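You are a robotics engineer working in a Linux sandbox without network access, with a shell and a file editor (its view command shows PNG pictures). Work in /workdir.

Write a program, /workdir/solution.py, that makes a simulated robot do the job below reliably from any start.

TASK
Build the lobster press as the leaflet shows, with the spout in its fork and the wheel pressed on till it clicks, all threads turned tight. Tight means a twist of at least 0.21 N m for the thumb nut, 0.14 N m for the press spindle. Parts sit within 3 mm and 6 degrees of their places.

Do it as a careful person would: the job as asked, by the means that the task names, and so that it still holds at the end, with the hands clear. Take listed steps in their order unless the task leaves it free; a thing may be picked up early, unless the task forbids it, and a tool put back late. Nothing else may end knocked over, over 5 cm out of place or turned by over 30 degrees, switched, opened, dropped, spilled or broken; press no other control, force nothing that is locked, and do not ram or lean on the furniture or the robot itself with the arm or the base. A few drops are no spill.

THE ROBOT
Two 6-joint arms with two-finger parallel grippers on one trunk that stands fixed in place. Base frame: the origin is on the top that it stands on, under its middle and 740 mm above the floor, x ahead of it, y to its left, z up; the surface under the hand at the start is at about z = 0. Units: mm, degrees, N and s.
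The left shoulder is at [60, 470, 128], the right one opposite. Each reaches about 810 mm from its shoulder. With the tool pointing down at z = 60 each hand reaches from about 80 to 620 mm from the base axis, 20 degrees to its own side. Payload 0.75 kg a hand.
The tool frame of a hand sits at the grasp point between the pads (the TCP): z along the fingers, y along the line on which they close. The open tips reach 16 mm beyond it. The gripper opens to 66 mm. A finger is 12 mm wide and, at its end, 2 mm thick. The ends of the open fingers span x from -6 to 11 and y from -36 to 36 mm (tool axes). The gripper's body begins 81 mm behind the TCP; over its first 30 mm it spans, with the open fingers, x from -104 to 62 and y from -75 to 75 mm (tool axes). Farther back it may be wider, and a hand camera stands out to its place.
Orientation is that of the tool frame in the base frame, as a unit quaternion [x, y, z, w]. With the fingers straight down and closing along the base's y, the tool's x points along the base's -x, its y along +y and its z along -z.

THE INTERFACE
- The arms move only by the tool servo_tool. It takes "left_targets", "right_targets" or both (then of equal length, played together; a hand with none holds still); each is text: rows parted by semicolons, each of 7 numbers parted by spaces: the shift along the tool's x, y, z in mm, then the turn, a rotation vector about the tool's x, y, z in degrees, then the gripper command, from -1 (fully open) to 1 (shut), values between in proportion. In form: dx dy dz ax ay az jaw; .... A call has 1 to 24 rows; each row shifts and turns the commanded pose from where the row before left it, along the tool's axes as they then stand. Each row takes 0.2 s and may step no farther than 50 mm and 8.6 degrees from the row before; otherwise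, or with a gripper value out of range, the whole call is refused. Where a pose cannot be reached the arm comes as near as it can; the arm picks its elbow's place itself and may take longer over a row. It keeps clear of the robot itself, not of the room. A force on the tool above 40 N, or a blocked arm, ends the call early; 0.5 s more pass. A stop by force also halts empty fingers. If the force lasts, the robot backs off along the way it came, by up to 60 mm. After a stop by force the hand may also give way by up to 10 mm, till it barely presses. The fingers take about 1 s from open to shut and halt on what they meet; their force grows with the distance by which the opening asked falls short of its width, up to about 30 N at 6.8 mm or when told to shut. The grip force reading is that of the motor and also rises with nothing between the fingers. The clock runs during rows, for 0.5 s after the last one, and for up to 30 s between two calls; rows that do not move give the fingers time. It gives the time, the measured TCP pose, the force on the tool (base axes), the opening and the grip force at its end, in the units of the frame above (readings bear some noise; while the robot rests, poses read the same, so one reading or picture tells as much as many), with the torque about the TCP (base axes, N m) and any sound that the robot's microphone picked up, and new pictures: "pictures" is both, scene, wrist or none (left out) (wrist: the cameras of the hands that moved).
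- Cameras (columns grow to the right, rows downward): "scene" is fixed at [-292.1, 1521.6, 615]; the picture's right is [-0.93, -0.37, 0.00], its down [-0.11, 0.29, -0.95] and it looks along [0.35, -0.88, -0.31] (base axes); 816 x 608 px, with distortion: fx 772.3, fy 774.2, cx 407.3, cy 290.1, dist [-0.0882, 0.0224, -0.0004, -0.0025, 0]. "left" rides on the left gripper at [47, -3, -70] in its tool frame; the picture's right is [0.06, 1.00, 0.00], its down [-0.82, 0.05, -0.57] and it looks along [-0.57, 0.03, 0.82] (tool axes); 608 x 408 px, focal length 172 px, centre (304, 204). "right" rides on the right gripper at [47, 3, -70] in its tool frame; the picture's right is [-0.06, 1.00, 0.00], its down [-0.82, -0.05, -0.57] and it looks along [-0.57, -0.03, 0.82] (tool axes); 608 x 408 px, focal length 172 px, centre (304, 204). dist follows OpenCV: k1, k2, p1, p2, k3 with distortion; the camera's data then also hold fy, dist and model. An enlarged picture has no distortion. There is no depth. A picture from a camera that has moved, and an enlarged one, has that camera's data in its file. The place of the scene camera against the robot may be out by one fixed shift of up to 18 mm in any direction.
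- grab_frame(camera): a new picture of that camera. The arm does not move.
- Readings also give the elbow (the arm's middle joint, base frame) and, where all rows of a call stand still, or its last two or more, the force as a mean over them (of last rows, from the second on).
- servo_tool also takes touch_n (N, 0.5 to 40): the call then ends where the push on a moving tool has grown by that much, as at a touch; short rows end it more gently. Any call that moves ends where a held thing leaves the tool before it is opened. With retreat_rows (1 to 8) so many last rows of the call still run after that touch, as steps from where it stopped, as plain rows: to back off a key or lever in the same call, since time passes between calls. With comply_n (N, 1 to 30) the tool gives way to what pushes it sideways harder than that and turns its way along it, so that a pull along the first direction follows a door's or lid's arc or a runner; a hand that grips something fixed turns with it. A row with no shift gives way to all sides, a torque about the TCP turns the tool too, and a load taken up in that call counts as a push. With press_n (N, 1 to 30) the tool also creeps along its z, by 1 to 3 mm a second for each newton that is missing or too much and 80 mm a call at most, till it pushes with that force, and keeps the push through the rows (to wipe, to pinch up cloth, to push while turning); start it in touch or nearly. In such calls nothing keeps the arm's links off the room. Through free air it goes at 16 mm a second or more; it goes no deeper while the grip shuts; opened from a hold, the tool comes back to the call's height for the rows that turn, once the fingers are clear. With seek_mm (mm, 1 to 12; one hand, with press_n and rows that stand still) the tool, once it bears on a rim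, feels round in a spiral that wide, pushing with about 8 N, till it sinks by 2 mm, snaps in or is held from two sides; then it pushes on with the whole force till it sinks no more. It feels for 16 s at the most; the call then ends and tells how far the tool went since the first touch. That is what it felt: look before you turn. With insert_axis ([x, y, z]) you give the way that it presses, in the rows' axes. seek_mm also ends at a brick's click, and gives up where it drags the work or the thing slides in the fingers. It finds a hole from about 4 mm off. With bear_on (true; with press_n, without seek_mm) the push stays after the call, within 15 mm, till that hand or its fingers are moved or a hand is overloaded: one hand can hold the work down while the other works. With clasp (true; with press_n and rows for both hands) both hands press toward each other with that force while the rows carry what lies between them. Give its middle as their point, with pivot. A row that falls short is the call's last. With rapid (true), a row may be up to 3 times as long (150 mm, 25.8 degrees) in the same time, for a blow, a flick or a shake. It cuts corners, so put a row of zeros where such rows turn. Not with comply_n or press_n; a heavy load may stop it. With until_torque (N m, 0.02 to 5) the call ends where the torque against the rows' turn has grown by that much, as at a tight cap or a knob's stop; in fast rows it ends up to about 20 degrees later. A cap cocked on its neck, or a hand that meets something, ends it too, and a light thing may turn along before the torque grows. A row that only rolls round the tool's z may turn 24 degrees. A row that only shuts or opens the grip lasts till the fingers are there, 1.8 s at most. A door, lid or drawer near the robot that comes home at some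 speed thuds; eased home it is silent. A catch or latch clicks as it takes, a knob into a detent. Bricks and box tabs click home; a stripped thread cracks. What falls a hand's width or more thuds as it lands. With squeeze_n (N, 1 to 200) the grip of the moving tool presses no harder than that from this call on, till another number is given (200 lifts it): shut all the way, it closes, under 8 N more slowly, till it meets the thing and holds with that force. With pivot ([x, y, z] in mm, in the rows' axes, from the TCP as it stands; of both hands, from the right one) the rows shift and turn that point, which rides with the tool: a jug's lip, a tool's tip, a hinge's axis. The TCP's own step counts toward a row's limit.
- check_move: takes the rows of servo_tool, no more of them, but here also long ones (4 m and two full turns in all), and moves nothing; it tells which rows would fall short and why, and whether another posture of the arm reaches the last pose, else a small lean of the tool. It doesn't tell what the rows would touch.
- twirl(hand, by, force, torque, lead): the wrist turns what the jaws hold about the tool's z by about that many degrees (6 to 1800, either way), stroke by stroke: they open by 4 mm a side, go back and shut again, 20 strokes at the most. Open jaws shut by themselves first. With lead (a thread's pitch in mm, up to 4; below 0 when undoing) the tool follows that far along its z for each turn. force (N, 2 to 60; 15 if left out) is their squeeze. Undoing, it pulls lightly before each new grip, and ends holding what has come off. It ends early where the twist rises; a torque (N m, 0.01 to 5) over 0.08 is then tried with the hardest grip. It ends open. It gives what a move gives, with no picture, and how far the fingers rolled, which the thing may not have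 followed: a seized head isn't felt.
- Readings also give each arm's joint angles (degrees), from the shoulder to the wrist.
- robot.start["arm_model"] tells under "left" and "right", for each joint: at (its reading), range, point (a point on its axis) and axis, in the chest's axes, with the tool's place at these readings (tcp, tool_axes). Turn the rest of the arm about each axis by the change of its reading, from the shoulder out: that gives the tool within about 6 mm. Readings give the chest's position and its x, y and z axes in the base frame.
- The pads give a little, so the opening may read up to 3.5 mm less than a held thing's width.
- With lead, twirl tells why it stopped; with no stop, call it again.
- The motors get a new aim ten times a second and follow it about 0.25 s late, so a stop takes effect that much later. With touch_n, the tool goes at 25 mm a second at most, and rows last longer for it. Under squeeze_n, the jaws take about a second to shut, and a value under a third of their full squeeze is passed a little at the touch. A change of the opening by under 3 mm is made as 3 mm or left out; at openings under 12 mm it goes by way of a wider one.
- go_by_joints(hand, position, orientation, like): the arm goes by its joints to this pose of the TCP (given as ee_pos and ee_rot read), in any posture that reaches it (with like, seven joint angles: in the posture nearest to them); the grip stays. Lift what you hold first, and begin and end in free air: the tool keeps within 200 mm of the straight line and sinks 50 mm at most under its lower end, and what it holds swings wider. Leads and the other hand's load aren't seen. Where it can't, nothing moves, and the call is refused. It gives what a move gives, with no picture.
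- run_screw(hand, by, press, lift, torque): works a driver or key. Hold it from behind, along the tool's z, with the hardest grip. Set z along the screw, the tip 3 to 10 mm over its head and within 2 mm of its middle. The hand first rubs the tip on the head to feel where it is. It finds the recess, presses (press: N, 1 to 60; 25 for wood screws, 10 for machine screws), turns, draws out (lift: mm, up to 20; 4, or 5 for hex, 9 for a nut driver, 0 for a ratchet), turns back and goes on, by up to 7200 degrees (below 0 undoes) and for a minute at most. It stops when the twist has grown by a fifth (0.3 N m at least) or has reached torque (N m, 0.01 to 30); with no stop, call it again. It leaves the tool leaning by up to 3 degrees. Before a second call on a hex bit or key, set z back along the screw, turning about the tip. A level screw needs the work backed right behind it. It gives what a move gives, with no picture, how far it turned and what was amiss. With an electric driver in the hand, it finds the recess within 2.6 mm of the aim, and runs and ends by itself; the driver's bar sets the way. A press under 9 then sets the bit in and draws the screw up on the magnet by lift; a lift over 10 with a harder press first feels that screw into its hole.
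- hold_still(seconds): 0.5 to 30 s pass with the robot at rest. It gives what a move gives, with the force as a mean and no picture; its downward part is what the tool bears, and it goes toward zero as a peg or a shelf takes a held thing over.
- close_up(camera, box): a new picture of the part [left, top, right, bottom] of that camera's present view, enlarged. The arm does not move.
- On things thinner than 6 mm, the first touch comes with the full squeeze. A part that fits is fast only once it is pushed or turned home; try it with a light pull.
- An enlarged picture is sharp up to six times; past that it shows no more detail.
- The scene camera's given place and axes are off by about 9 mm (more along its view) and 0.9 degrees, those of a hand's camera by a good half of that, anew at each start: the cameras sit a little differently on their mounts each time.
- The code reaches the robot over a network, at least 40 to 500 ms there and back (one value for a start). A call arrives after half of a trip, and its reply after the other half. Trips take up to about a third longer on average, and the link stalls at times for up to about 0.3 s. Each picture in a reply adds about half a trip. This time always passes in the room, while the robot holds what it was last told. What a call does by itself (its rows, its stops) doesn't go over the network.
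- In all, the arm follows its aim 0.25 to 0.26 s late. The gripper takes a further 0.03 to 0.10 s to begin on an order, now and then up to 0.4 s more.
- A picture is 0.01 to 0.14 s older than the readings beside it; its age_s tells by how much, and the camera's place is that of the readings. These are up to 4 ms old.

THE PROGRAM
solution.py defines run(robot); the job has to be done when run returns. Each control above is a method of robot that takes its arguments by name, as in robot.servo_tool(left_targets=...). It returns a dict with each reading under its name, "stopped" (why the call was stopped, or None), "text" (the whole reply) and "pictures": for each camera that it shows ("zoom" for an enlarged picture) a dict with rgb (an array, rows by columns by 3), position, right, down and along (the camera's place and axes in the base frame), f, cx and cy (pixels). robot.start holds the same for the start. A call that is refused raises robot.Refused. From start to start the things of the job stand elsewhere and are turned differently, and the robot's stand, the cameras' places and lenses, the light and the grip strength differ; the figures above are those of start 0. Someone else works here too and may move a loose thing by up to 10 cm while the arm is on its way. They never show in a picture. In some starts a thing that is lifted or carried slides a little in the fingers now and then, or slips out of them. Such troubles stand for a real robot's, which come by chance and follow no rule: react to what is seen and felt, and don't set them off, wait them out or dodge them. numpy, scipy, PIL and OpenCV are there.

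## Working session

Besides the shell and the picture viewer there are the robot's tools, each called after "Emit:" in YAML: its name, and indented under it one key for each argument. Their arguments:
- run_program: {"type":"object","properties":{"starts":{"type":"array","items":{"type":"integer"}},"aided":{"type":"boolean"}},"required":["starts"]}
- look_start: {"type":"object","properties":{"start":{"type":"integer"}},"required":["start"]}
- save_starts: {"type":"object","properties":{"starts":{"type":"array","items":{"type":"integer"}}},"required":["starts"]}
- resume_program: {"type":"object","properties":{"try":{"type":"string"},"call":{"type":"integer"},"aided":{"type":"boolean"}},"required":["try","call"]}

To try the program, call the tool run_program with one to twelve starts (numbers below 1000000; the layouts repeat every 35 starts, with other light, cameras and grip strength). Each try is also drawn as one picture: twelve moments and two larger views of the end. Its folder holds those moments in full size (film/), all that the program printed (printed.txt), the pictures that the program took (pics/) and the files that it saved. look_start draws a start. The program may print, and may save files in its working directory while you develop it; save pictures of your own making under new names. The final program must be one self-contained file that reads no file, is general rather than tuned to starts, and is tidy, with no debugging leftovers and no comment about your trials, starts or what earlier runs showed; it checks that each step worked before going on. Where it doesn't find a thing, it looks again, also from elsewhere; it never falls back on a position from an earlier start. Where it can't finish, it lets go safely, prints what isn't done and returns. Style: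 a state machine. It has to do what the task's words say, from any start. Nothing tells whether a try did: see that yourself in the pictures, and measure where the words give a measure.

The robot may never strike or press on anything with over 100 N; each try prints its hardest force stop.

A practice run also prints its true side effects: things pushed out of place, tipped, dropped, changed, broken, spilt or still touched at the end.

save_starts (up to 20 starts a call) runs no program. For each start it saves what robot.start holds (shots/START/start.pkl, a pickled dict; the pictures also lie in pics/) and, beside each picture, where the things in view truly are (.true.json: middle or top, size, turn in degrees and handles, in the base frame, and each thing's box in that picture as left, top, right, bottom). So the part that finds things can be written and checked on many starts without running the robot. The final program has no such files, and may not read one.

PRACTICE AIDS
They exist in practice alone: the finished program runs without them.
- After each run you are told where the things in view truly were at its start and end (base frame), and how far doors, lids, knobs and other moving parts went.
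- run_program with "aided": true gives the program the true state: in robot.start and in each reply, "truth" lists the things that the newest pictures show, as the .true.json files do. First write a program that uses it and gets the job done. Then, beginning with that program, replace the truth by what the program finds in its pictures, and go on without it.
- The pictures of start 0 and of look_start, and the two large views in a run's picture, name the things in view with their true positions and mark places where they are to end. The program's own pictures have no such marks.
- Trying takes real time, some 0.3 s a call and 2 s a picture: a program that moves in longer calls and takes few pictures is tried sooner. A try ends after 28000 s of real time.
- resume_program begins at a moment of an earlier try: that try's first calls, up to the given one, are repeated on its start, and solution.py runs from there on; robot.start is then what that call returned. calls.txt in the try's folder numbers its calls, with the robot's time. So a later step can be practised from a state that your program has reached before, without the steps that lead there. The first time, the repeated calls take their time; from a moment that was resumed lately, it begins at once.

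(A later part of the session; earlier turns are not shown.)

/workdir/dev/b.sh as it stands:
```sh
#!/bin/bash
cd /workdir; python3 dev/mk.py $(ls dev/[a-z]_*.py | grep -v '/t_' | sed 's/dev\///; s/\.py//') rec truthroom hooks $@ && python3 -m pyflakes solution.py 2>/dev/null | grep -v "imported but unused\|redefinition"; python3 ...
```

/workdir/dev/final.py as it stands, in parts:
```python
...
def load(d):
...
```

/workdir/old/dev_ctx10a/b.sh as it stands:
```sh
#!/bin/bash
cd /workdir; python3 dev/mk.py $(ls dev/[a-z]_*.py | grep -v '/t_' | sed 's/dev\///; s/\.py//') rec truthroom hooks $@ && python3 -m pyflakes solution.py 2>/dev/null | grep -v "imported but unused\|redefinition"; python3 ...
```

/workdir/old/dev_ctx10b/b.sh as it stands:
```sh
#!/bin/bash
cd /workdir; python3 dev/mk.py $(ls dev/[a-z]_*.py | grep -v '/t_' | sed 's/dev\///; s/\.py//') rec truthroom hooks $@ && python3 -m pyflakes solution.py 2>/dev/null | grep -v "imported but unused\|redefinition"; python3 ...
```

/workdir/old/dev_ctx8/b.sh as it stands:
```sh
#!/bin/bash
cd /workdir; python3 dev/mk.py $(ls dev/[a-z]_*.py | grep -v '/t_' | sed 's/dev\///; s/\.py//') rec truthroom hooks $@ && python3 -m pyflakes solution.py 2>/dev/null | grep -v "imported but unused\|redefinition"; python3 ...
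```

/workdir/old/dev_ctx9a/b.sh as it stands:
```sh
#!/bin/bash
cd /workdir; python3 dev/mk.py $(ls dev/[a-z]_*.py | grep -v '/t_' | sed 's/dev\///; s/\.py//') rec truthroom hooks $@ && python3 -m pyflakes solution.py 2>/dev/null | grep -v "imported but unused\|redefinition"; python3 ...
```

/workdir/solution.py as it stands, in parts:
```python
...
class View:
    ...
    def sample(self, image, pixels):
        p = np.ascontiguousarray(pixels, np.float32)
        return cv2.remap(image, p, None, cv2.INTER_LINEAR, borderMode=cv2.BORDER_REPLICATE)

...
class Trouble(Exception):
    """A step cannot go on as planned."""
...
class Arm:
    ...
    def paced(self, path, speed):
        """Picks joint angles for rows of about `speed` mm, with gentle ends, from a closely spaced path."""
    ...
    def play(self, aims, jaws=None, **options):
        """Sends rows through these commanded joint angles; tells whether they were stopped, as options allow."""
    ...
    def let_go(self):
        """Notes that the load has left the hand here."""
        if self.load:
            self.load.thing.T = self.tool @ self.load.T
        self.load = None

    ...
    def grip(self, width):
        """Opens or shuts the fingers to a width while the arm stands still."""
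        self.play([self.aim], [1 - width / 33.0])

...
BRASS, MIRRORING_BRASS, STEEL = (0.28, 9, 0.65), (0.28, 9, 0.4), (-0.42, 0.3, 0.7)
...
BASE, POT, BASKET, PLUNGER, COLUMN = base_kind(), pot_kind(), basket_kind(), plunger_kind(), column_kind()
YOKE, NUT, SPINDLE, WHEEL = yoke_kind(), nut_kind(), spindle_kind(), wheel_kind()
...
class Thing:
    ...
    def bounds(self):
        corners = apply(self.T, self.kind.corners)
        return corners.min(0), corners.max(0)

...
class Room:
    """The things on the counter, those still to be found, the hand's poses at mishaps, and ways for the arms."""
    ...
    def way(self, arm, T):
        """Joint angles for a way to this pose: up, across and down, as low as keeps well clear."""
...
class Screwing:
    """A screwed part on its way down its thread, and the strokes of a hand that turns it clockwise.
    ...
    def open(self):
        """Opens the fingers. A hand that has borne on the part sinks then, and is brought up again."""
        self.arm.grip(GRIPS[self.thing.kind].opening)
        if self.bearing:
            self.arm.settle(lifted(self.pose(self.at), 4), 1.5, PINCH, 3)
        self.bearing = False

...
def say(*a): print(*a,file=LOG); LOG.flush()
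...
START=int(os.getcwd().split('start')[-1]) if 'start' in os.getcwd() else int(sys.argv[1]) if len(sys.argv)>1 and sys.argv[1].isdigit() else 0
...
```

Emit:
resume_program:
  try: "040_start43"
  call: 390
  aided: true

```text
start 43: the program ran to its end; ended at 1341 s after 218 calls; force stops 0; side effects: none; picture: runs/041_start43/film.png
truly, at the start (base frame, mm): press base middle [248.0, 65.0, 92.0], turned -96.0 degrees; juice pot middle [303.0, 381.0, 35.0], turned -89.0 degrees; shell basket middle [272.0, 264.0, 46.0], turned -89.0 degrees; plunger middle [428.0, 387.0, 25.0], turned -89.0 degrees; column middle [453.0, -132.0, 72.0], turned -90.0 degrees; column middle [453.0, -207.0, 72.0], turned -90.0 degrees; yoke middle [368.0, -206.0, 25.0], turned -90.0 degrees; thumb nut middle [404.0, -62.0, 14.0], turned 73.0 degrees; thumb nut middle [271.0, -158.0, 18.0], turned 72.0 degrees; press spindle middle [332.0, -339.0, 17.0], turned -58.0 degrees; hand wheel middle [395.0, 260.0, 19.0], turned 115.0 degrees; peg drainer middle [363.0, -207.0, 17.0], turned -90.0 degrees; pot tray middle [341.0, 327.0, 8.0], turned -89.0 degrees; lobster press leaflet middle [614.0, 69.0, 133.0], turned -90.0 degrees
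truly, at the end (base frame, mm): press base middle [248.0, 65.0, 92.0], turned -97.0 degrees; juice pot middle [246.0, 64.0, 53.0], turned -96.0 degrees; shell basket middle [248.0, 65.0, 68.0], turned -141.0 degrees; plunger middle [248.0, 65.0, 111.0], turned -66.0 degrees; column middle [258.0, 149.0, 90.0], turned -14.0 degrees; column middle [239.0, -19.0, 90.0], turned -77.0 degrees; yoke middle [248.0, 65.0, 168.0], turned 84.0 degrees; thumb nut middle [238.0, -19.0, 185.0], turned 67.0 degrees; thumb nut middle [258.0, 150.0, 185.0], turned -134.0 degrees; press spindle middle [248.0, 65.0, 173.0], turned -106.0 degrees; hand wheel middle [248.0, 65.0, 213.0], turned -157.0 degrees; pot tray middle [341.0, 327.0, 8.0], turned -89.0 degrees; napkin middle [310.0, 641.0, 16.0], its own corners [[349.0, 653.0, 1.0], [399.0, 598.0, 15.0], [298.0, 469.0, 1.0], [214.0, 746.0, 1.0]], 37% lying open; peg drainer middle [363.0, -207.0, 17.0], turned -90.0 degrees
The press is built.
```

```bash
cd /workdir; ls runs | tail -3; sed -n 1,70p runs/041_start43/dev.txt | cut -c1-170
```

```text
040_start56
040_start60
041_start43
   # 0 STOP stopped in row 5 (left hand): the held thing left the tool; the commanded pose is now the measured one
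restore /workdir/runs/040_start43/state_820.70.pkl 820.7
RECOVER nut #0 t 821 cpu 0
  #5 follow_press share 0.87/634 TRUE-est [4.8 1.8 0. ] tilt 0/0
CHOOSE nut #5 t 830 cpu 1
FIND nut #5 t 830 cpu 1
  #7 hunt nut 0.53 [344.  -9.  34.] t8 | 0.52 [347. -15.  18.] t4 TRUE-est [  5.2  -5.8 -22.5] tilt 124/8
  #7 hunt nut 0.48 [346.  -8.  19.] t90 | 0.46 [349. -11.  20.] t84 TRUE-est [ 2.6 -6.7 -6.7] tilt 124/90
  #7 hunt nut 0.76 [344. -17.  14.] t122 | 0.57 [347. -17.  16.] t123 TRUE-est [ 5.5  1.6 -2.1] tilt 124/122
  #12 hunt nut 0.30 [344. -13.  12.] t7 | 0.00 [320.  -8.  18.] t1 TRUE-est [ 4.8 -1.6  0.1] tilt 124/7
  #12 hunt nut 0.32 [344. -17.  11.] t89 | 0.26 [343. -15.  11.] t86 TRUE-est [5.4 1.5 1.1] tilt 124/89
  #12 hunt nut 0.60 [344. -17.  13.] t122 | 0.35 [350. -11.   5.] t129 TRUE-est [ 4.8  1.8 -1.1] tilt 124/122
CHOOSE nut #12 t 847 cpu 7
  route 7.8 right open 40.0 direct lean 49->75
TAKE nut #12 t 847 cpu 7
  #14 recheck share 0.67/91 grade 0.62 TRUE-est [ 4.4  1.7 -0.4] tilt 124/122
  #25 in hand w 26.2 share 0.79/75 moved [-3.6 -0.1 -0.2 -2.9 -2.5 0.2] TRUE-est [ 4.   0.8 -0.7] tilt 123/123
CARRY nut #25 t 869 cpu 8
  #28 in hand w 25.9 share 0.64/72 moved [0.3 0.3 0.8 -0.1 -2.2 -0.3] TRUE-est [ 4.8 -0.7 -1.4] tilt 4/3
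  #31 register share 0.69/201 [-0.6  2.3  0.6]
   # 39 STOP stopped in row 3 (right hand): the force on the tool changed by as much as was asked; the commanded pose now l
   # 41 STOP stopped in row 1 (right hand): the force on the tool changed by as much as was asked; the commanded pose now l
  #41 lower left -1.0 [0.2 0.3 -1.0 2.0 0.6 -0.3] F [-0.3  2.1  1.7] w 25.9
FASTEN nut #41 t 896 cpu 9
TIGHTEN nut #44 t 901 cpu 9
  #44 strokes left lean 0 span 332.0 turned 0
   # 95 STOP stopped in row 24 (left hand): the torque grew by the amount asked; the commanded pose is now the measured one
  #103 nip 0.36 turned 2201 left 0.0
  #109 nip 0.40 turned 2204 left 0.0
CHECK nut #113 t 1111 cpu 11
CHOOSE spindle #113 t 1111 cpu 11
  route 0.4 right open 46.5 direct lean 42->50
TAKE spindle #113 t 1111 cpu 11
  #116 recheck share 0.70/133 grade 0.67 TRUE-est [ 6.6 -0.6 -0.6] tilt 96/96
  #118 recheck share 0.75/126 grade 0.66 TRUE-est [ 6.3 -0.1 -1.5] tilt 96/96
  #125 in hand w 28.7 share 0.72/98 moved [0.4 0.2 -0.3 1.6 -0.0 -1.6] TRUE-est [ 6.5  0.5 -0.6] tilt 95/96
CARRY spindle #125 t 1131 cpu 12
  #128 in hand w 28.7 share 0.80/98 moved [0.3 -0.3 -0.2 0.2 0.2 0.2] TRUE-est [ 4.8  1.2 -0.3] tilt 1/1
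  #130 register share 0.69/156 [0.3 0.6 0.3]
   # 136 STOP stopped in row 1 (right hand): the force on the tool changed by as much as was asked; the commanded pose now l
   # 137 STOP stopped in row 1 (right hand): the force on the tool changed by as much as was asked; the commanded pose now l
   # 138 STOP stopped in row 1 (right hand): the force on the tool changed by as much as was asked; the commanded pose now l
  #138 lower left 0.4 [-0.1 0.1 0.4 0.1 0.1 0.0] F [-1.  -1.4 -0.5] w 28.7
FASTEN spindle #138 t 1153 cpu 12
TIGHTEN spindle #141 t 1157 cpu 12
  #141 strokes left lean 0 span 332.0 turned 0
   # 173 STOP stopped in row 14 (left hand): the torque grew by the amount asked; the commanded pose is now the measured one
  #174 nip 0.26 turned 1095 left 0.0
  #181 nip 0.30 turned 1098 left 0.0
CHECK spindle #185 t 1283 cpu 13
CHOOSE wheel #185 t 1283 cpu 13
  route 0.3 left open 40.6 direct lean 1->0
TAKE wheel #185 t 1283 cpu 13
  #187 recheck share 0.95/225 grade 0.69 TRUE-est [ 4.2  1.8 -0.1] tilt 0/0
  #197 in hand w 23.4 share 0.82/158 moved [-0.6 -0.2 -0.4 -0.7 -0.2 0.2] TRUE-est [3.7 1.8 0.1] tilt 0/1
CARRY wheel #197 t 1301 cpu 14
  #199 in hand w 23.4 share 0.77/158 moved [-0.2 0.0 -0.0 -0.1 -0.8 0.2] TRUE-est [5.1 3.3 1. ] tilt 1/2
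  #201 register share 0.79/326 [-0.4 -0.5  0.5]
   # 207 STOP stopped in row 1 (left hand): the force on the tool changed by as much as was asked; the commanded pose now li
  #209 lower left -1.6 [0.4 0.8 -1.6 -1.0 -0.5 0.1] F [ 0.9 -5.   2.9] w 23.4
FASTEN wheel #209 t 1320 cpu 15
   # 211 heard: snap
CHECK wheel #215 t 1332 cpu 15
REVIEW  #215 t 1332 cpu 15
  #217 follow_press share 0.80/760 TRUE-est [4.8 1.8 0. ] tilt 0/0
FINISH  #217 t 1337 cpu 15
END #218 t 1341 cpu 15
```

```bash
cd /workdir
cp -r dev old/dev_ctx11a; cat > dev/x3.py <<'E'
STOP=lambda job,name:job.robot.t>3000 or job.failures>4
import random
_r=random.Random(START); _kinds=[POT,BASKET,PLUNGER,COLUMN,YOKE,NUT,SPINDLE,WHEEL]
DROP={k:_r.choice((1,2,3,4,5,6)) for k in _r.sample(_kinds,4)}
_travel=Room.travel
def travel(room,arm,T):
    k=arm.load and DROP.pop(arm.load.thing.kind,None)
    if not k: return _travel(room,arm,T)
    aims=arm.aims(arm.paced(room.way(arm,T),36.0))[:k+1]; th=arm.load.thing
    jaw=1-min(arm.width+12,66)/33
    arm.play(aims,[1.0]*(len(aims)-1)+[jaw]); arm.let_go(); arm.grip(0)
    say(f'  FORCED DROP {th.kind.name} row {k} from z {th.bounds[0][2]:.0f} w {arm.width}')
    raise Trouble('forced drop')
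Room.travel=travel
E
dev/b.sh x3; tail -5 solution.py
```

```text
    jaw=1-min(arm.width+12,66)/33
    arm.play(aims,[1.0]*(len(aims)-1)+[jaw]); arm.let_go(); arm.grip(0)
    say(f'  FORCED DROP {th.kind.name} row {k} from z {th.bounds[0][2]:.0f} w {arm.width}')
    raise Trouble('forced drop')
Room.travel=travel
```

Emit:
run_program:
  starts: [62,63,64,54,37,39,40,42,44,45,47]
  aided: true

```text
start 62: the program ran to its end; ended at 1526 s after 725 calls; force stops 0; side effects: none; picture: runs/042_start62/film.png
truly, at the start (base frame, mm): press base middle [295.0, 56.0, 92.0], turned -93.0 degrees; juice pot middle [302.0, 376.0, 35.0], turned -84.0 degrees; shell basket middle [289.0, 249.0, 46.0], turned -43.0 degrees; plunger middle [427.0, 395.0, 25.0], turned -84.0 degrees; column middle [450.0, -131.0, 72.0], turned -90.0 degrees; column middle [450.0, -206.0, 72.0], turned -90.0 degrees; yoke middle [379.0, -178.0, 25.0], turned 97.0 degrees; thumb nut middle [243.0, -172.0, 18.0], turned -90.0 degrees; thumb nut middle [268.0, -276.0, 18.0], turned 175.0 degrees; press spindle middle [291.0, -104.0, 19.0], turned -163.0 degrees; hand wheel middle [426.0, 255.0, 19.0], turned -117.0 degrees; peg drainer middle [360.0, -205.0, 17.0], turned -90.0 degrees; pot tray middle [346.0, 326.0, 8.0], turned -84.0 degrees; lobster press leaflet middle [613.0, 53.0, 133.0], turned -91.0 degrees
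truly, at the end (base frame, mm): press base middle [295.0, 56.0, 92.0], turned -93.0 degrees; juice pot middle [292.0, 57.0, 53.0], turned -93.0 degrees; shell basket middle [295.0, 55.0, 68.0], turned -34.0 degrees; plunger middle [297.0, 56.0, 111.0], turned -177.0 degrees; column middle [290.0, -28.0, 90.0], turned -64.0 degrees; column middle [299.0, 142.0, 90.0], turned 63.0 degrees; yoke middle [295.0, 57.0, 168.0], turned 87.0 degrees; thumb nut middle [291.0, -29.0, 185.0], turned -76.0 degrees; thumb nut middle [299.0, 141.0, 185.0], turned 55.0 degrees; press spindle middle [295.0, 57.0, 173.0], turned -90.0 degrees; hand wheel middle [295.0, 57.0, 213.0], turned 117.0 degrees; pot tray middle [346.0, 326.0, 8.0], turned -84.0 degrees; napkin middle [310.0, 641.0, 16.0], its own corners [[349.0, 653.0, 1.0], [399.0, 598.0, 15.0], [298.0, 469.0, 1.0], [214.0, 746.0, 1.0]], 37% lying open; peg drainer middle [360.0, -204.0, 17.0], turned -90.0 degrees
carry: forced drop
carry: forced drop
carry: forced drop
carry: forced drop
The press is built.

start 63: the program ran to its end; ended at 1575 s after 891 calls; force stops 0; side effects: lp wheel is still touched; picture: runs/042_start63/film.png
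truly, at the start (base frame, mm): press base middle [346.0, 58.0, 92.0], turned -10.0 degrees; juice pot middle [305.0, 380.0, 35.0], turned -85.0 degrees; shell basket middle [284.0, 260.0, 46.0], turned -85.0 degrees; plunger middle [429.0, 397.0, 25.0], turned -85.0 degrees; column middle [454.0, -107.0, 72.0], turned -89.0 degrees; column middle [455.0, -182.0, 72.0], turned -89.0 degrees; yoke middle [370.0, -183.0, 25.0], turned -89.0 degrees; thumb nut middle [257.0, -130.0, 18.0], turned 139.0 degrees; thumb nut middle [310.0, -217.0, 18.0], turned 33.0 degrees; press spindle middle [409.0, -365.0, 15.0], turned 103.0 degrees; hand wheel middle [421.0, 277.0, 19.0], turned -85.0 degrees; peg drainer middle [365.0, -183.0, 17.0], turned -89.0 degrees; pot tray middle [348.0, 329.0, 8.0], turned -85.0 degrees; lobster press leaflet middle [628.0, 94.0, 133.0], turned -88.0 degrees
truly, at the end (base frame, mm): press base middle [346.0, 58.0, 92.0], turned -10.0 degrees; juice pot middle [346.0, 56.0, 53.0], turned -9.0 degrees; shell basket middle [346.0, 59.0, 68.0], turned -19.0 degrees; plunger middle [346.0, 58.0, 111.0], turned -118.0 degrees; column middle [430.0, 44.0, 90.0], turned -153.0 degrees; column middle [263.0, 72.0, 90.0], turned 5.0 degrees; yoke middle [346.0, 57.0, 168.0], turned 170.0 degrees; thumb nut middle [262.0, 72.0, 185.0], turned 36.0 degrees; thumb nut middle [430.0, 44.0, 185.0], turned 156.0 degrees; press spindle middle [346.0, 57.0, 173.0], turned -114.0 degrees; hand wheel middle [357.0, 58.0, 226.0], turned -122.0 degrees; lobster press leaflet middle [628.0, 94.0, 133.0], turned -88.0 degrees; peg drainer middle [365.0, -183.0, 17.0], turned -90.0 degrees; pot tray middle [346.0, 328.0, 8.0], turned -85.0 degrees
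carry: the pot does not come to rest on its seat
carry: the pot does not come to rest on its seat
carry: forced drop
carry: forced drop
carry: forced drop
carry: forced drop
carry: the wheel does not come to rest on its seat
carry: the wheel does not come to rest on its seat
carry: the wheel does not come to rest on its seat
carry: the wheel does not come to rest on its seat

start 64: the program ran to its end; ended at 337 s after 168 calls; force stops 0; side effects: lp pot is still touched; picture: runs/042_start64/film.png
truly, at the start (base frame, mm): press base middle [240.0, 74.0, 92.0], turned -41.0 degrees; juice pot middle [325.0, 395.0, 35.0], turned -90.0 degrees; shell basket middle [307.0, 273.0, 46.0], turned 38.0 degrees; plunger middle [451.0, 400.0, 25.0], turned -90.0 degrees; column middle [453.0, -125.0, 72.0], turned -90.0 degrees; column middle [453.0, -200.0, 72.0], turned -90.0 degrees; yoke middle [368.0, -200.0, 25.0], turned -90.0 degrees; thumb nut middle [467.0, -308.0, 18.0], turned 150.0 degrees; thumb nut middle [297.0, -230.0, 18.0], turned -151.0 degrees; press spindle middle [438.0, -246.0, 19.0], turned 15.0 degrees; hand wheel middle [458.0, 279.0, 19.0], turned 90.0 degrees; peg drainer middle [363.0, -200.0, 17.0], turned -90.0 degrees; pot tray middle [363.0, 340.0, 8.0], turned -90.0 degrees; lobster press leaflet middle [628.0, 106.0, 133.0], turned -89.0 degrees
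truly, at the end (base frame, mm): press base middle [240.0, 74.0, 92.0], turned -41.0 degrees; juice pot middle [242.0, 70.0, 59.0], turned -29.0 degrees; shell basket middle [307.0, 273.0, 46.0], turned 38.0 degrees; plunger middle [458.0, 417.0, 25.0], turned -107.0 degrees; column middle [453.0, -125.0, 72.0], turned -90.0 degrees; column middle [453.0, -200.0, 72.0], turned -90.0 degrees; yoke middle [368.0, -200.0, 25.0], turned -90.0 degrees; thumb nut middle [467.0, -308.0, 18.0], turned 150.0 degrees; thumb nut middle [297.0, -230.0, 18.0], turned -151.0 degrees; press spindle middle [438.0, -246.0, 19.0], turned 15.0 degrees; hand wheel middle [458.0, 279.0, 19.0], turned 90.0 degrees; pot tray middle [363.0, 340.0, 8.0], turned -90.0 degrees; peg drainer middle [363.0, -200.0, 17.0], turned -90.0 degrees; lobster press leaflet middle [628.0, 106.0, 133.0], turned -89.0 degrees
carry: forced drop
take: the fingers missed the pot
set_down: a part slipped out of the left hand
carry: the pot does not come to rest on its seat
carry: the pot does not come to rest on its seat

start 54: the program ran to its end; ended at 1417 s after 808 calls; force stops 0; side effects: none; picture: runs/042_start54/film.png
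truly, at the start (base frame, mm): press base middle [370.0, 83.0, 92.0], turned 169.0 degrees; juice pot middle [295.0, 391.0, 35.0], turned -90.0 degrees; shell basket middle [263.0, 274.0, 46.0], turned -90.0 degrees; plunger middle [421.0, 396.0, 25.0], turned -90.0 degrees; column middle [453.0, -125.0, 72.0], turned -90.0 degrees; column middle [453.0, -200.0, 72.0], turned -90.0 degrees; yoke middle [368.0, -200.0, 25.0], turned -90.0 degrees; thumb nut middle [282.0, -190.0, 18.0], turned 0.0 degrees; thumb nut middle [299.0, -339.0, 14.0], turned 74.0 degrees; press spindle middle [396.0, -65.0, 17.0], turned 74.0 degrees; hand wheel middle [401.0, 278.0, 19.0], turned -90.0 degrees; peg drainer middle [363.0, -200.0, 17.0], turned -90.0 degrees; pot tray middle [333.0, 336.0, 8.0], turned -90.0 degrees; lobster press leaflet middle [621.0, 85.0, 133.0], turned -91.0 degrees
truly, at the end (base frame, mm): press base middle [370.0, 82.0, 92.0], turned 169.0 degrees; juice pot middle [370.0, 84.0, 53.0], turned 169.0 degrees; shell basket middle [370.0, 82.0, 68.0], turned -29.0 degrees; plunger middle [370.0, 83.0, 111.0], turned -150.0 degrees; column middle [287.0, 99.0, 90.0], turned -93.0 degrees; column middle [454.0, 67.0, 90.0], turned 42.0 degrees; yoke middle [370.0, 83.0, 168.0], turned 170.0 degrees; thumb nut middle [287.0, 98.0, 185.0], turned 140.0 degrees; thumb nut middle [454.0, 67.0, 185.0], turned 68.0 degrees; press spindle middle [370.0, 83.0, 173.0], turned 175.0 degrees; hand wheel middle [370.0, 83.0, 213.0], turned 20.0 degrees; pot tray middle [333.0, 336.0, 8.0], turned -90.0 degrees; napkin middle [310.0, 641.0, 16.0], its own corners [[349.0, 653.0, 1.0], [399.0, 598.0, 15.0], [298.0, 469.0, 1.0], [214.0, 746.0, 1.0]], 37% lying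 open; peg drainer middle [362.0, -200.0, 17.0], turned -90.0 degrees
carry: forced drop
carry: forced drop
set_down: forced drop
carry: forced drop
The press is built.

start 37: the program ran to its end; ended at 1333 s after 642 calls; force stops 0; side effects: none; picture: runs/042_start37/film.png
truly, at the start (base frame, mm): press base middle [355.0, 94.0, 92.0], turned -166.0 degrees; juice pot middle [322.0, 388.0, 35.0], turned -89.0 degrees; shell basket middle [282.0, 260.0, 46.0], turned 124.0 degrees; plunger middle [447.0, 396.0, 25.0], turned -89.0 degrees; column middle [453.0, -125.0, 72.0], turned -90.0 degrees; column middle [453.0, -200.0, 72.0], turned -90.0 degrees; yoke middle [371.0, -263.0, 25.0], turned 112.0 degrees; thumb nut middle [337.0, -128.0, 18.0], turned -5.0 degrees; thumb nut middle [246.0, -305.0, 18.0], turned 93.0 degrees; press spindle middle [453.0, -275.0, 44.0], turned -90.0 degrees; hand wheel middle [460.0, 260.0, 20.0], turned -89.0 degrees; peg drainer middle [363.0, -200.0, 17.0], turned -90.0 degrees; pot tray middle [361.0, 334.0, 8.0], turned -89.0 degrees; lobster press leaflet middle [613.0, -17.0, 133.0], turned -90.0 degrees
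truly, at the end (base frame, mm): press base middle [355.0, 94.0, 92.0], turned -166.0 degrees; juice pot middle [353.0, 96.0, 53.0], turned -166.0 degrees; shell basket middle [353.0, 94.0, 68.0], turned -17.0 degrees; plunger middle [354.0, 95.0, 111.0], turned 105.0 degrees; column middle [437.0, 114.0, 90.0], turned 120.0 degrees; column middle [273.0, 74.0, 90.0], turned 36.0 degrees; yoke middle [355.0, 94.0, 168.0], turned 14.0 degrees; thumb nut middle [272.0, 73.0, 185.0], turned -167.0 degrees; thumb nut middle [426.0, -66.0, 12.0], turned -102.0 degrees; press spindle middle [472.0, -290.0, 44.0], turned -77.0 degrees; hand wheel middle [460.0, 260.0, 20.0], turned -89.0 degrees; lobster press leaflet middle [613.0, -17.0, 133.0], turned -90.0 degrees; peg drainer middle [367.0, -238.0, 17.0], turned -76.0 degrees; pot tray middle [361.0, 334.0, 8.0], turned -89.0 degrees; napkin middle [310.0, 641.0, 16.0], its own corners [[349.0, 653.0, 1.0], [399.0, 598.0, 15.0], [298.0, 469.0, 1.0], [214.0, 746.0, 1.0]], 37% lying open
carry: forced drop
check: the basket does not show on its seat
set_down: forced drop
take: the nut is not where it was
set_down: forced drop
take: the fingers missed the nut
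tighten: the fingers missed the nut
choose: neither hand can get at the nut
choose: neither hand can get at the nut
choose: neither hand can get at the nut

start 39: the program ran to its end; ended at 1442 s after 695 calls; force stops 0; side effects: none; picture: runs/042_start39/film.png
truly, at the start (base frame, mm): press base middle [249.0, 70.0, 92.0], turned -110.0 degrees; juice pot middle [325.0, 395.0, 35.0], turned -90.0 degrees; shell basket middle [293.0, 278.0, 46.0], turned -90.0 degrees; plunger middle [451.0, 400.0, 25.0], turned -90.0 degrees; column middle [448.0, -132.0, 72.0], turned -92.0 degrees; column middle [446.0, -207.0, 72.0], turned -92.0 degrees; yoke middle [361.0, -204.0, 25.0], turned -92.0 degrees; thumb nut middle [543.0, -179.0, 14.0], turned 68.0 degrees; thumb nut middle [239.0, -231.0, 18.0], turned -71.0 degrees; press spindle middle [314.0, -108.0, 19.0], turned -90.0 degrees; hand wheel middle [431.0, 282.0, 19.0], turned -90.0 degrees; peg drainer middle [356.0, -204.0, 17.0], turned -92.0 degrees; pot tray middle [363.0, 340.0, 8.0], turned -90.0 degrees; lobster press leaflet middle [627.0, 90.0, 133.0], turned -90.0 degrees
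truly, at the end (base frame, mm): press base middle [249.0, 70.0, 92.0], turned -110.0 degrees; juice pot middle [248.0, 70.0, 53.0], turned -111.0 degrees; shell basket middle [250.0, 70.0, 68.0], turned -157.0 degrees; plunger middle [250.0, 71.0, 111.0], turned -74.0 degrees; column middle [279.0, 149.0, 90.0], turned -40.0 degrees; column middle [220.0, -9.0, 90.0], turned 66.0 degrees; yoke middle [249.0, 70.0, 168.0], turned 69.0 degrees; thumb nut middle [279.0, 150.0, 185.0], turned 141.0 degrees; thumb nut middle [220.0, -10.0, 185.0], turned 1.0 degrees; press spindle middle [249.0, 70.0, 173.0], turned -38.0 degrees; hand wheel middle [249.0, 70.0, 213.0], turned -110.0 degrees; pot tray middle [365.0, 340.0, 8.0], turned -90.0 degrees; napkin middle [310.0, 641.0, 16.0], its own corners [[349.0, 653.0, 1.0], [399.0, 598.0, 15.0], [298.0, 469.0, 1.0], [214.0, 746.0, 1.0]], 37% lying open; peg drainer middle [356.0, -204.0, 17.0], turned -92.0 degrees
carry: forced drop
carry: forced drop
carry: forced drop
carry: forced drop
The press is built.

start 40: the program ran to its end; ended at 1402 s after 774 calls; force stops 0; side effects: none; picture: runs/042_start40/film.png
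truly, at the start (base frame, mm): press base middle [308.0, 120.0, 92.0], turned -1.0 degrees; juice pot middle [325.0, 395.0, 35.0], turned -90.0 degrees; shell basket middle [293.0, 278.0, 46.0], turned -90.0 degrees; plunger middle [451.0, 400.0, 25.0], turned -90.0 degrees; column middle [456.0, -117.0, 72.0], turned -89.0 degrees; column middle [457.0, -192.0, 72.0], turned -89.0 degrees; yoke middle [354.0, -78.0, 24.0], turned 68.0 degrees; thumb nut middle [214.0, -188.0, 14.0], turned 51.0 degrees; thumb nut middle [293.0, -277.0, 18.0], turned 171.0 degrees; press spindle middle [491.0, -242.0, 19.0], turned -63.0 degrees; hand wheel middle [431.0, 282.0, 19.0], turned -90.0 degrees; peg drainer middle [367.0, -194.0, 17.0], turned -89.0 degrees; pot tray middle [363.0, 340.0, 8.0], turned -90.0 degrees; lobster press leaflet middle [623.0, 129.0, 133.0], turned -91.0 degrees
truly, at the end (base frame, mm): press base middle [308.0, 120.0, 92.0], turned -1.0 degrees; juice pot middle [308.0, 117.0, 53.0], turned 0.0 degrees; shell basket middle [309.0, 121.0, 68.0], turned -34.0 degrees; plunger middle [308.0, 121.0, 111.0], turned -90.0 degrees; column middle [223.0, 122.0, 90.0], turned 16.0 degrees; column middle [393.0, 118.0, 90.0], turned -100.0 degrees; yoke middle [309.0, 120.0, 168.0], turned -1.0 degrees; thumb nut middle [393.0, 118.0, 185.0], turned 15.0 degrees; thumb nut middle [223.0, 122.0, 185.0], turned -143.0 degrees; press spindle middle [309.0, 120.0, 173.0], turned 40.0 degrees; hand wheel middle [309.0, 120.0, 213.0], turned -1.0 degrees; pot tray middle [364.0, 339.0, 8.0], turned -90.0 degrees; napkin middle [310.0, 641.0, 16.0], its own corners [[349.0, 653.0, 1.0], [399.0, 598.0, 15.0], [298.0, 469.0, 1.0], [214.0, 746.0, 1.0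]], 37% lying open; peg drainer middle [361.0, -194.0, 17.0], turned -88.0 degrees; lobster press leaflet middle [623.0, 129.0, 133.0], turned -91.0 degrees
carry: forced drop
carry: the pot does not come to rest on its seat
carry: the pot does not come to rest on its seat
set_down: forced drop
carry: forced drop
carry: forced drop
The press is built.

start 42: the program ran to its end; ended at 1514 s after 758 calls; force stops 0; side effects: none; picture: runs/042_start42/film.png
truly, at the start (base frame, mm): press base middle [273.0, 43.0, 92.0], turned -179.0 degrees; juice pot middle [294.0, 329.0, 35.0], turned -80.0 degrees; shell basket middle [283.0, 208.0, 46.0], turned -80.0 degrees; plunger middle [417.0, 356.0, 25.0], turned -80.0 degrees; column middle [453.0, -125.0, 72.0], turned -90.0 degrees; column middle [453.0, -200.0, 72.0], turned -90.0 degrees; yoke middle [373.0, -328.0, 24.0], turned 108.0 degrees; thumb nut middle [308.0, -158.0, 18.0], turned -171.0 degrees; thumb nut middle [246.0, -167.0, 18.0], turned -167.0 degrees; press spindle middle [281.0, -302.0, 19.0], turned 17.0 degrees; hand wheel middle [418.0, 236.0, 19.0], turned -80.0 degrees; peg drainer middle [363.0, -200.0, 17.0], turned -90.0 degrees; pot tray middle [341.0, 282.0, 8.0], turned -80.0 degrees; lobster press leaflet middle [631.0, 12.0, 133.0], turned -91.0 degrees
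truly, at the end (base frame, mm): press base middle [273.0, 43.0, 92.0], turned -179.0 degrees; juice pot middle [274.0, 46.0, 53.0], turned -179.0 degrees; shell basket middle [274.0, 43.0, 68.0], turned -67.0 degrees; plunger middle [274.0, 41.0, 111.0], turned -35.0 degrees; column middle [188.0, 42.0, 90.0], turned 14.0 degrees; column middle [358.0, 45.0, 90.0], turned -75.0 degrees; yoke middle [274.0, 43.0, 168.0], turned -179.0 degrees; thumb nut middle [188.0, 42.0, 185.0], turned 54.0 degrees; thumb nut middle [358.0, 44.0, 185.0], turned 87.0 degrees; press spindle middle [274.0, 43.0, 173.0], turned -87.0 degrees; hand wheel middle [274.0, 43.0, 213.0], turned -179.0 degrees; pot tray middle [341.0, 282.0, 8.0], turned -80.0 degrees; napkin middle [310.0, 641.0, 16.0], its own corners [[349.0, 653.0, 1.0], [399.0, 598.0, 15.0], [298.0, 469.0, 1.0], [214.0, 746.0, 1.0]], 37% lying open; peg drainer middle [363.0, -200.0, 17.0], turned -90.0 degrees
carry: forced drop
carry: forced drop
carry: forced drop
carry: forced drop
take: the fingers missed the nut
The press is built.

start 44: the program ran to its end; ended at 1880 s after 898 calls; force stops 0; side effects: none; picture: runs/042_start44/film.png
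truly, at the start (base frame, mm): press base middle [356.0, 52.0, 92.0], turned 171.0 degrees; juice pot middle [302.0, 369.0, 35.0], turned -90.0 degrees; shell basket middle [271.0, 252.0, 46.0], turned -90.0 degrees; plunger middle [433.0, 398.0, 25.0], turned 94.0 degrees; column middle [454.0, -116.0, 72.0], turned -87.0 degrees; column middle [457.0, -191.0, 72.0], turned -87.0 degrees; yoke middle [373.0, -196.0, 25.0], turned -87.0 degrees; thumb nut middle [253.0, -182.0, 18.0], turned 60.0 degrees; thumb nut middle [305.0, -198.0, 18.0], turned 96.0 degrees; press spindle middle [477.0, -255.0, 19.0], turned -172.0 degrees; hand wheel middle [427.0, 235.0, 19.0], turned 148.0 degrees; peg drainer middle [368.0, -196.0, 17.0], turned -87.0 degrees; pot tray middle [341.0, 315.0, 8.0], turned -90.0 degrees; lobster press leaflet middle [627.0, 72.0, 133.0], turned -89.0 degrees
truly, at the end (base frame, mm): press base middle [356.0, 52.0, 92.0], turned 171.0 degrees; juice pot middle [357.0, 56.0, 53.0], turned 170.0 degrees; shell basket middle [356.0, 52.0, 68.0], turned -13.0 degrees; plunger middle [357.0, 53.0, 111.0], turned -110.0 degrees; column middle [273.0, 66.0, 90.0], turned 10.0 degrees; column middle [440.0, 39.0, 90.0], turned -96.0 degrees; yoke middle [357.0, 52.0, 168.0], turned 171.0 degrees; thumb nut middle [272.0, 65.0, 185.0], turned -33.0 degrees; thumb nut middle [440.0, 38.0, 185.0], turned -61.0 degrees; press spindle middle [357.0, 52.0, 173.0], turned -91.0 degrees; hand wheel middle [357.0, 52.0, 213.0], turned -9.0 degrees; pot tray middle [341.0, 318.0, 8.0], turned -90.0 degrees; napkin middle [310.0, 641.0, 16.0], its own corners [[349.0, 653.0, 1.0], [399.0, 598.0, 15.0], [298.0, 469.0, 1.0], [214.0, 746.0, 1.0]], 37%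 lying open; peg drainer middle [367.0, -195.0, 17.0], turned -88.0 degrees
carry: forced drop
carry: forced drop
tighten: the fingers missed the nut
carry: the nut does not come to rest on its seat
carry: the nut does not come to rest on its seat
carry: forced drop
carry: forced drop
The press is built.

start 45: the program ran to its end; ended at 1331 s after 747 calls; force stops 0; side effects: none; picture: runs/042_start45/film.png
truly, at the start (base frame, mm): press base middle [266.0, 97.0, 92.0], turned -12.0 degrees; juice pot middle [316.0, 392.0, 35.0], turned -86.0 degrees; shell basket middle [291.0, 273.0, 46.0], turned -86.0 degrees; plunger middle [441.0, 404.0, 25.0], turned -86.0 degrees; column middle [453.0, -125.0, 72.0], turned -90.0 degrees; column middle [453.0, -200.0, 72.0], turned -90.0 degrees; yoke middle [321.0, -194.0, 20.0], turned 3.0 degrees; thumb nut middle [318.0, -101.0, 18.0], turned -104.0 degrees; thumb nut middle [311.0, -284.0, 18.0], turned -59.0 degrees; press spindle middle [645.0, -249.0, 15.0], turned 0.0 degrees; hand wheel middle [460.0, 203.0, 16.0], turned 7.0 degrees; peg drainer middle [363.0, -200.0, 17.0], turned -90.0 degrees; pot tray middle [357.0, 339.0, 8.0], turned -86.0 degrees; lobster press leaflet middle [632.0, 105.0, 133.0], turned -89.0 degrees
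truly, at the end (base frame, mm): press base middle [266.0, 97.0, 92.0], turned -12.0 degrees; juice pot middle [266.0, 96.0, 53.0], turned -13.0 degrees; shell basket middle [266.0, 99.0, 68.0], turned -56.0 degrees; plunger middle [267.0, 98.0, 111.0], turned -99.0 degrees; column middle [183.0, 115.0, 90.0], turned 25.0 degrees; column middle [349.0, 80.0, 90.0], turned -109.0 degrees; yoke middle [266.0, 97.0, 168.0], turned 167.0 degrees; thumb nut middle [349.0, 79.0, 185.0], turned -142.0 degrees; thumb nut middle [183.0, 115.0, 185.0], turned -29.0 degrees; press spindle middle [266.0, 97.0, 173.0], turned 81.0 degrees; hand wheel middle [266.0, 97.0, 213.0], turned -13.0 degrees; pot tray middle [357.0, 339.0, 8.0], turned -86.0 degrees; napkin middle [310.0, 641.0, 16.0], its own corners [[349.0, 653.0, 1.0], [399.0, 598.0, 15.0], [298.0, 469.0, 1.0], [214.0, 746.0, 1.0]], 37% lying open; peg drainer middle [361.0, -201.0, 17.0], turned -90.0 degrees
carry: forced drop
carry: forced drop
set_down: forced drop
set_down: a part slipped out of the right hand
take: the fingers met something on their way to the spindle
carry: forced drop
The press is built.

start 47: the program ran to its end; ended at 2173 s after 946 calls; force stops 0; side effects: none; picture: runs/042_start47/film.png
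truly, at the start (base frame, mm): press base middle [264.0, 85.0, 92.0], turned -157.0 degrees; juice pot middle [312.0, 389.0, 35.0], turned -88.0 degrees; shell basket middle [284.0, 270.0, 46.0], turned -88.0 degrees; plunger middle [438.0, 398.0, 25.0], turned -88.0 degrees; column middle [451.0, -103.0, 72.0], turned -91.0 degrees; column middle [450.0, -178.0, 72.0], turned -91.0 degrees; yoke middle [394.0, -317.0, 22.0], turned 143.0 degrees; thumb nut middle [300.0, -74.0, 18.0], turned 14.0 degrees; thumb nut middle [250.0, -265.0, 18.0], turned 99.0 degrees; press spindle middle [491.0, -42.0, 15.0], turned -27.0 degrees; hand wheel middle [422.0, 279.0, 19.0], turned -88.0 degrees; peg drainer middle [360.0, -177.0, 17.0], turned -91.0 degrees; pot tray middle [352.0, 335.0, 8.0], turned -88.0 degrees; lobster press leaflet middle [623.0, 70.0, 133.0], turned -90.0 degrees
truly, at the end (base frame, mm): press base middle [264.0, 85.0, 92.0], turned -157.0 degrees; juice pot middle [263.0, 88.0, 53.0], turned -156.0 degrees; shell basket middle [264.0, 84.0, 68.0], turned 176.0 degrees; plunger middle [264.0, 85.0, 111.0], turned 116.0 degrees; column middle [186.0, 52.0, 90.0], turned 22.0 degrees; column middle [342.0, 119.0, 90.0], turned -104.0 degrees; yoke middle [264.0, 84.0, 168.0], turned 23.0 degrees; thumb nut middle [216.0, 40.0, 35.0], turned 129.0 degrees; thumb nut middle [342.0, 118.0, 185.0], turned 36.0 degrees; press spindle middle [494.0, -34.0, 15.0], turned 60.0 degrees; hand wheel middle [421.0, 279.0, 19.0], turned -88.0 degrees; pot tray middle [351.0, 335.0, 8.0], turned -88.0 degrees; napkin middle [310.0, 641.0, 16.0], its own corners [[349.0, 653.0, 1.0], [399.0, 598.0, 15.0], [298.0, 469.0, 1.0], [214.0, 746.0, 1.0]], 37%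 lying open
carry: forced drop
carry: forced drop
carry: forced drop
carry: forced drop
tighten: the fingers missed the nut
choose: neither hand can get at the nut
find: the nut is nowhere to be seen
find: the nut is nowhere to be seen
find: the nut is nowhere to be seen
```

```bash
cd /workdir; for s in 37 44 47; do echo == $s; grep -B16 -m1 "TROUBLE.*tighten" runs/042_start$s/dev.txt | grep -v STOP | cut -c1-150; done
```

```text
== 37
CHOOSE nut #556 t 1139 cpu 122
  route 7.3 right open 40.0 direct lean 41->90
TAKE nut #556 t 1139 cpu 123
  #558 recheck share 0.48/96 grade 0.27 TRUE-est [ 1.9 -1.8  6. ] tilt 0/133
  #570 in hand w 25.2 share 0.48/68 moved [0.0 0.0 0.0 0.0 0.0 0.0] TRUE-est [5.9 7.7 8.5] tilt 4/132
CARRY nut #570 t 1168 cpu 124
  #573 in hand w 24.9 share 0.49/72 moved [0.0 0.0 0.0 0.0 0.0 0.0] TRUE-est [  4.8 -14.4  -3.4] tilt 134/1
  #576 register share 0.77/141 [-0.2  2.6  1.6]
  #587 lower left -3.1 [2.3 -2.4 -3.1 1.6 -1.0 -0.5] F [ 1.1  0.  -0.5] w 24.4
FASTEN nut #587 t 1194 cpu 125
   # 588 heard: thud
TIGHTEN nut #590 t 1199 cpu 125
  #590 strokes left lean 8 span 236.0 turned 0
!! TROUBLE #604 tighten: the fingers missed the nut
== 44
TAKE nut #334 t 637 cpu 72
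  #337 recheck share 0.82/94 grade 0.57 TRUE-est [0.3 0.6 1.1] tilt 0/0
  #347 in hand w 27.0 share 0.69/83 moved [-1.5 0.2 -0.3 -0.0 -0.1 -0.0] TRUE-est [0.3 1.5 1.9] tilt 0/0
CARRY nut #347 t 660 cpu 73
  #349 in hand w 27.0 share 0.79/84 moved [-0.0 0.0 -0.1 -0.0 -0.2 -0.0] TRUE-est [-2.4 -0.1  1.8] tilt 0/0
  #350 register share 0.76/163 [0.7 0.6 0.3]
  #355 lower left 2.3 [-1.0 1.7 2.3 -1.5 -0.5 -0.3] F [-1.2  3.7 -1.8] w 27.0
  #360 lower left -1.7 [2.0 0.3 -1.7 -0.0 0.1 0.3] F [-1.7  2.4 -2.5] w 26.1
FASTEN nut #360 t 694 cpu 73
TIGHTEN nut #366 t 704 cpu 73
  #366 strokes left lean 0 span 332.0 turned 24
!! TROUBLE #377 tighten: the fingers missed the nut
== 47
  #452 in hand w 26.9 share 0.69/89 moved [1.3 0.2 -4.3 2.8 4.0 0.7] TRUE-est [-2.9 -0.7  1.6] tilt 90/89
CARRY nut #452 t 824 cpu 87
  #455 in hand w 26.9 share 0.67/93 moved [0.5 -0.7 -0.8 0.1 -0.2 -0.8] TRUE-est [-1.6 -1.   0.8] tilt 1/1
  #457 register share 0.79/48 [ 0.1 -0.9 -0.1]
  #462 lower left 3.1 [0.7 1.0 3.1 0.5 1.7 -0.6] F [-1.1 -0.9 -0.1] w 26.9
  #465 lower left -1.1 [0.2 -0.2 -1.1 0.9 0.6 -0.3] F [-0.7  0.2  0.3] w 26.9
FASTEN nut #465 t 855 cpu 88
   # 466 heard: thud
TIGHTEN nut #468 t 860 cpu 88
  #468 strokes left lean 0 span 200.0 turned 0
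!! TROUBLE #481 tighten: the fingers missed the nut
```

```bash
cd /workdir; for f in runs/042_start*/dev.txt; do awk -v f=$(dirname $f | cut -c15-) '/FORCED/{s=1; printf "%s %s z%s: ", f, $3, $8} s&&/hunt/{i=index($0,"TRUE"); n=split(substr($0,i),a,"tilt "); print a[2]; s=0}' $f; done | sort -k2,2 -s | awk '{printf "%s | ", $0} END{print ""}'
```

```text
37 basket z79: 0/0 | 42 basket z103: 0/0 | 62 basket z154: 0/0 | 39 column z141: 0/0 | 45 column z159: 0/0 | 47 column z156: 0/0 | 54 column z165: 0/3 | 62 column z141: 104/2 | 63 column z157: 97/2 | 37 nut z103: 0/2 | 42 nut z115: 0/5 | 47 nut z77: 90/0 | 63 nut z144: 0/5 | 39 plunger z122: 0/1 | 42 plunger z209: 0/0 | 45 plunger z89: 0/1 | 54 plunger z85: 8/8 | 62 plunger z157: 0/1 | 63 plunger z73: 0/0 | 39 pot z223: 0/1 | 40 pot z184: 0/2 | 42 pot z130: 0/4 | 44 pot z121: 0/1 | 47 pot z216: 0/5 | 62 pot z228: 0/4 | 64 pot z119: 90/4 | 40 spindle z186: 90/2 | 44 spindle z123: 90/2 | 45 spindle z142: 90/3 | 39 wheel z147: 0/1 | 40 wheel z115: 0/1 | 44 wheel z123: 2/3 | 54 wheel z123: 0/1 | 63 wheel z157: 180/1 | 37 yoke z74: 4/4 | 40 yoke z44: 9/9 | 44 yoke z207: 0/1 | 45 yoke z85: 3/3 | 47 yoke z155: 7/4 | 54 yoke z80: 5/7 | 
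```

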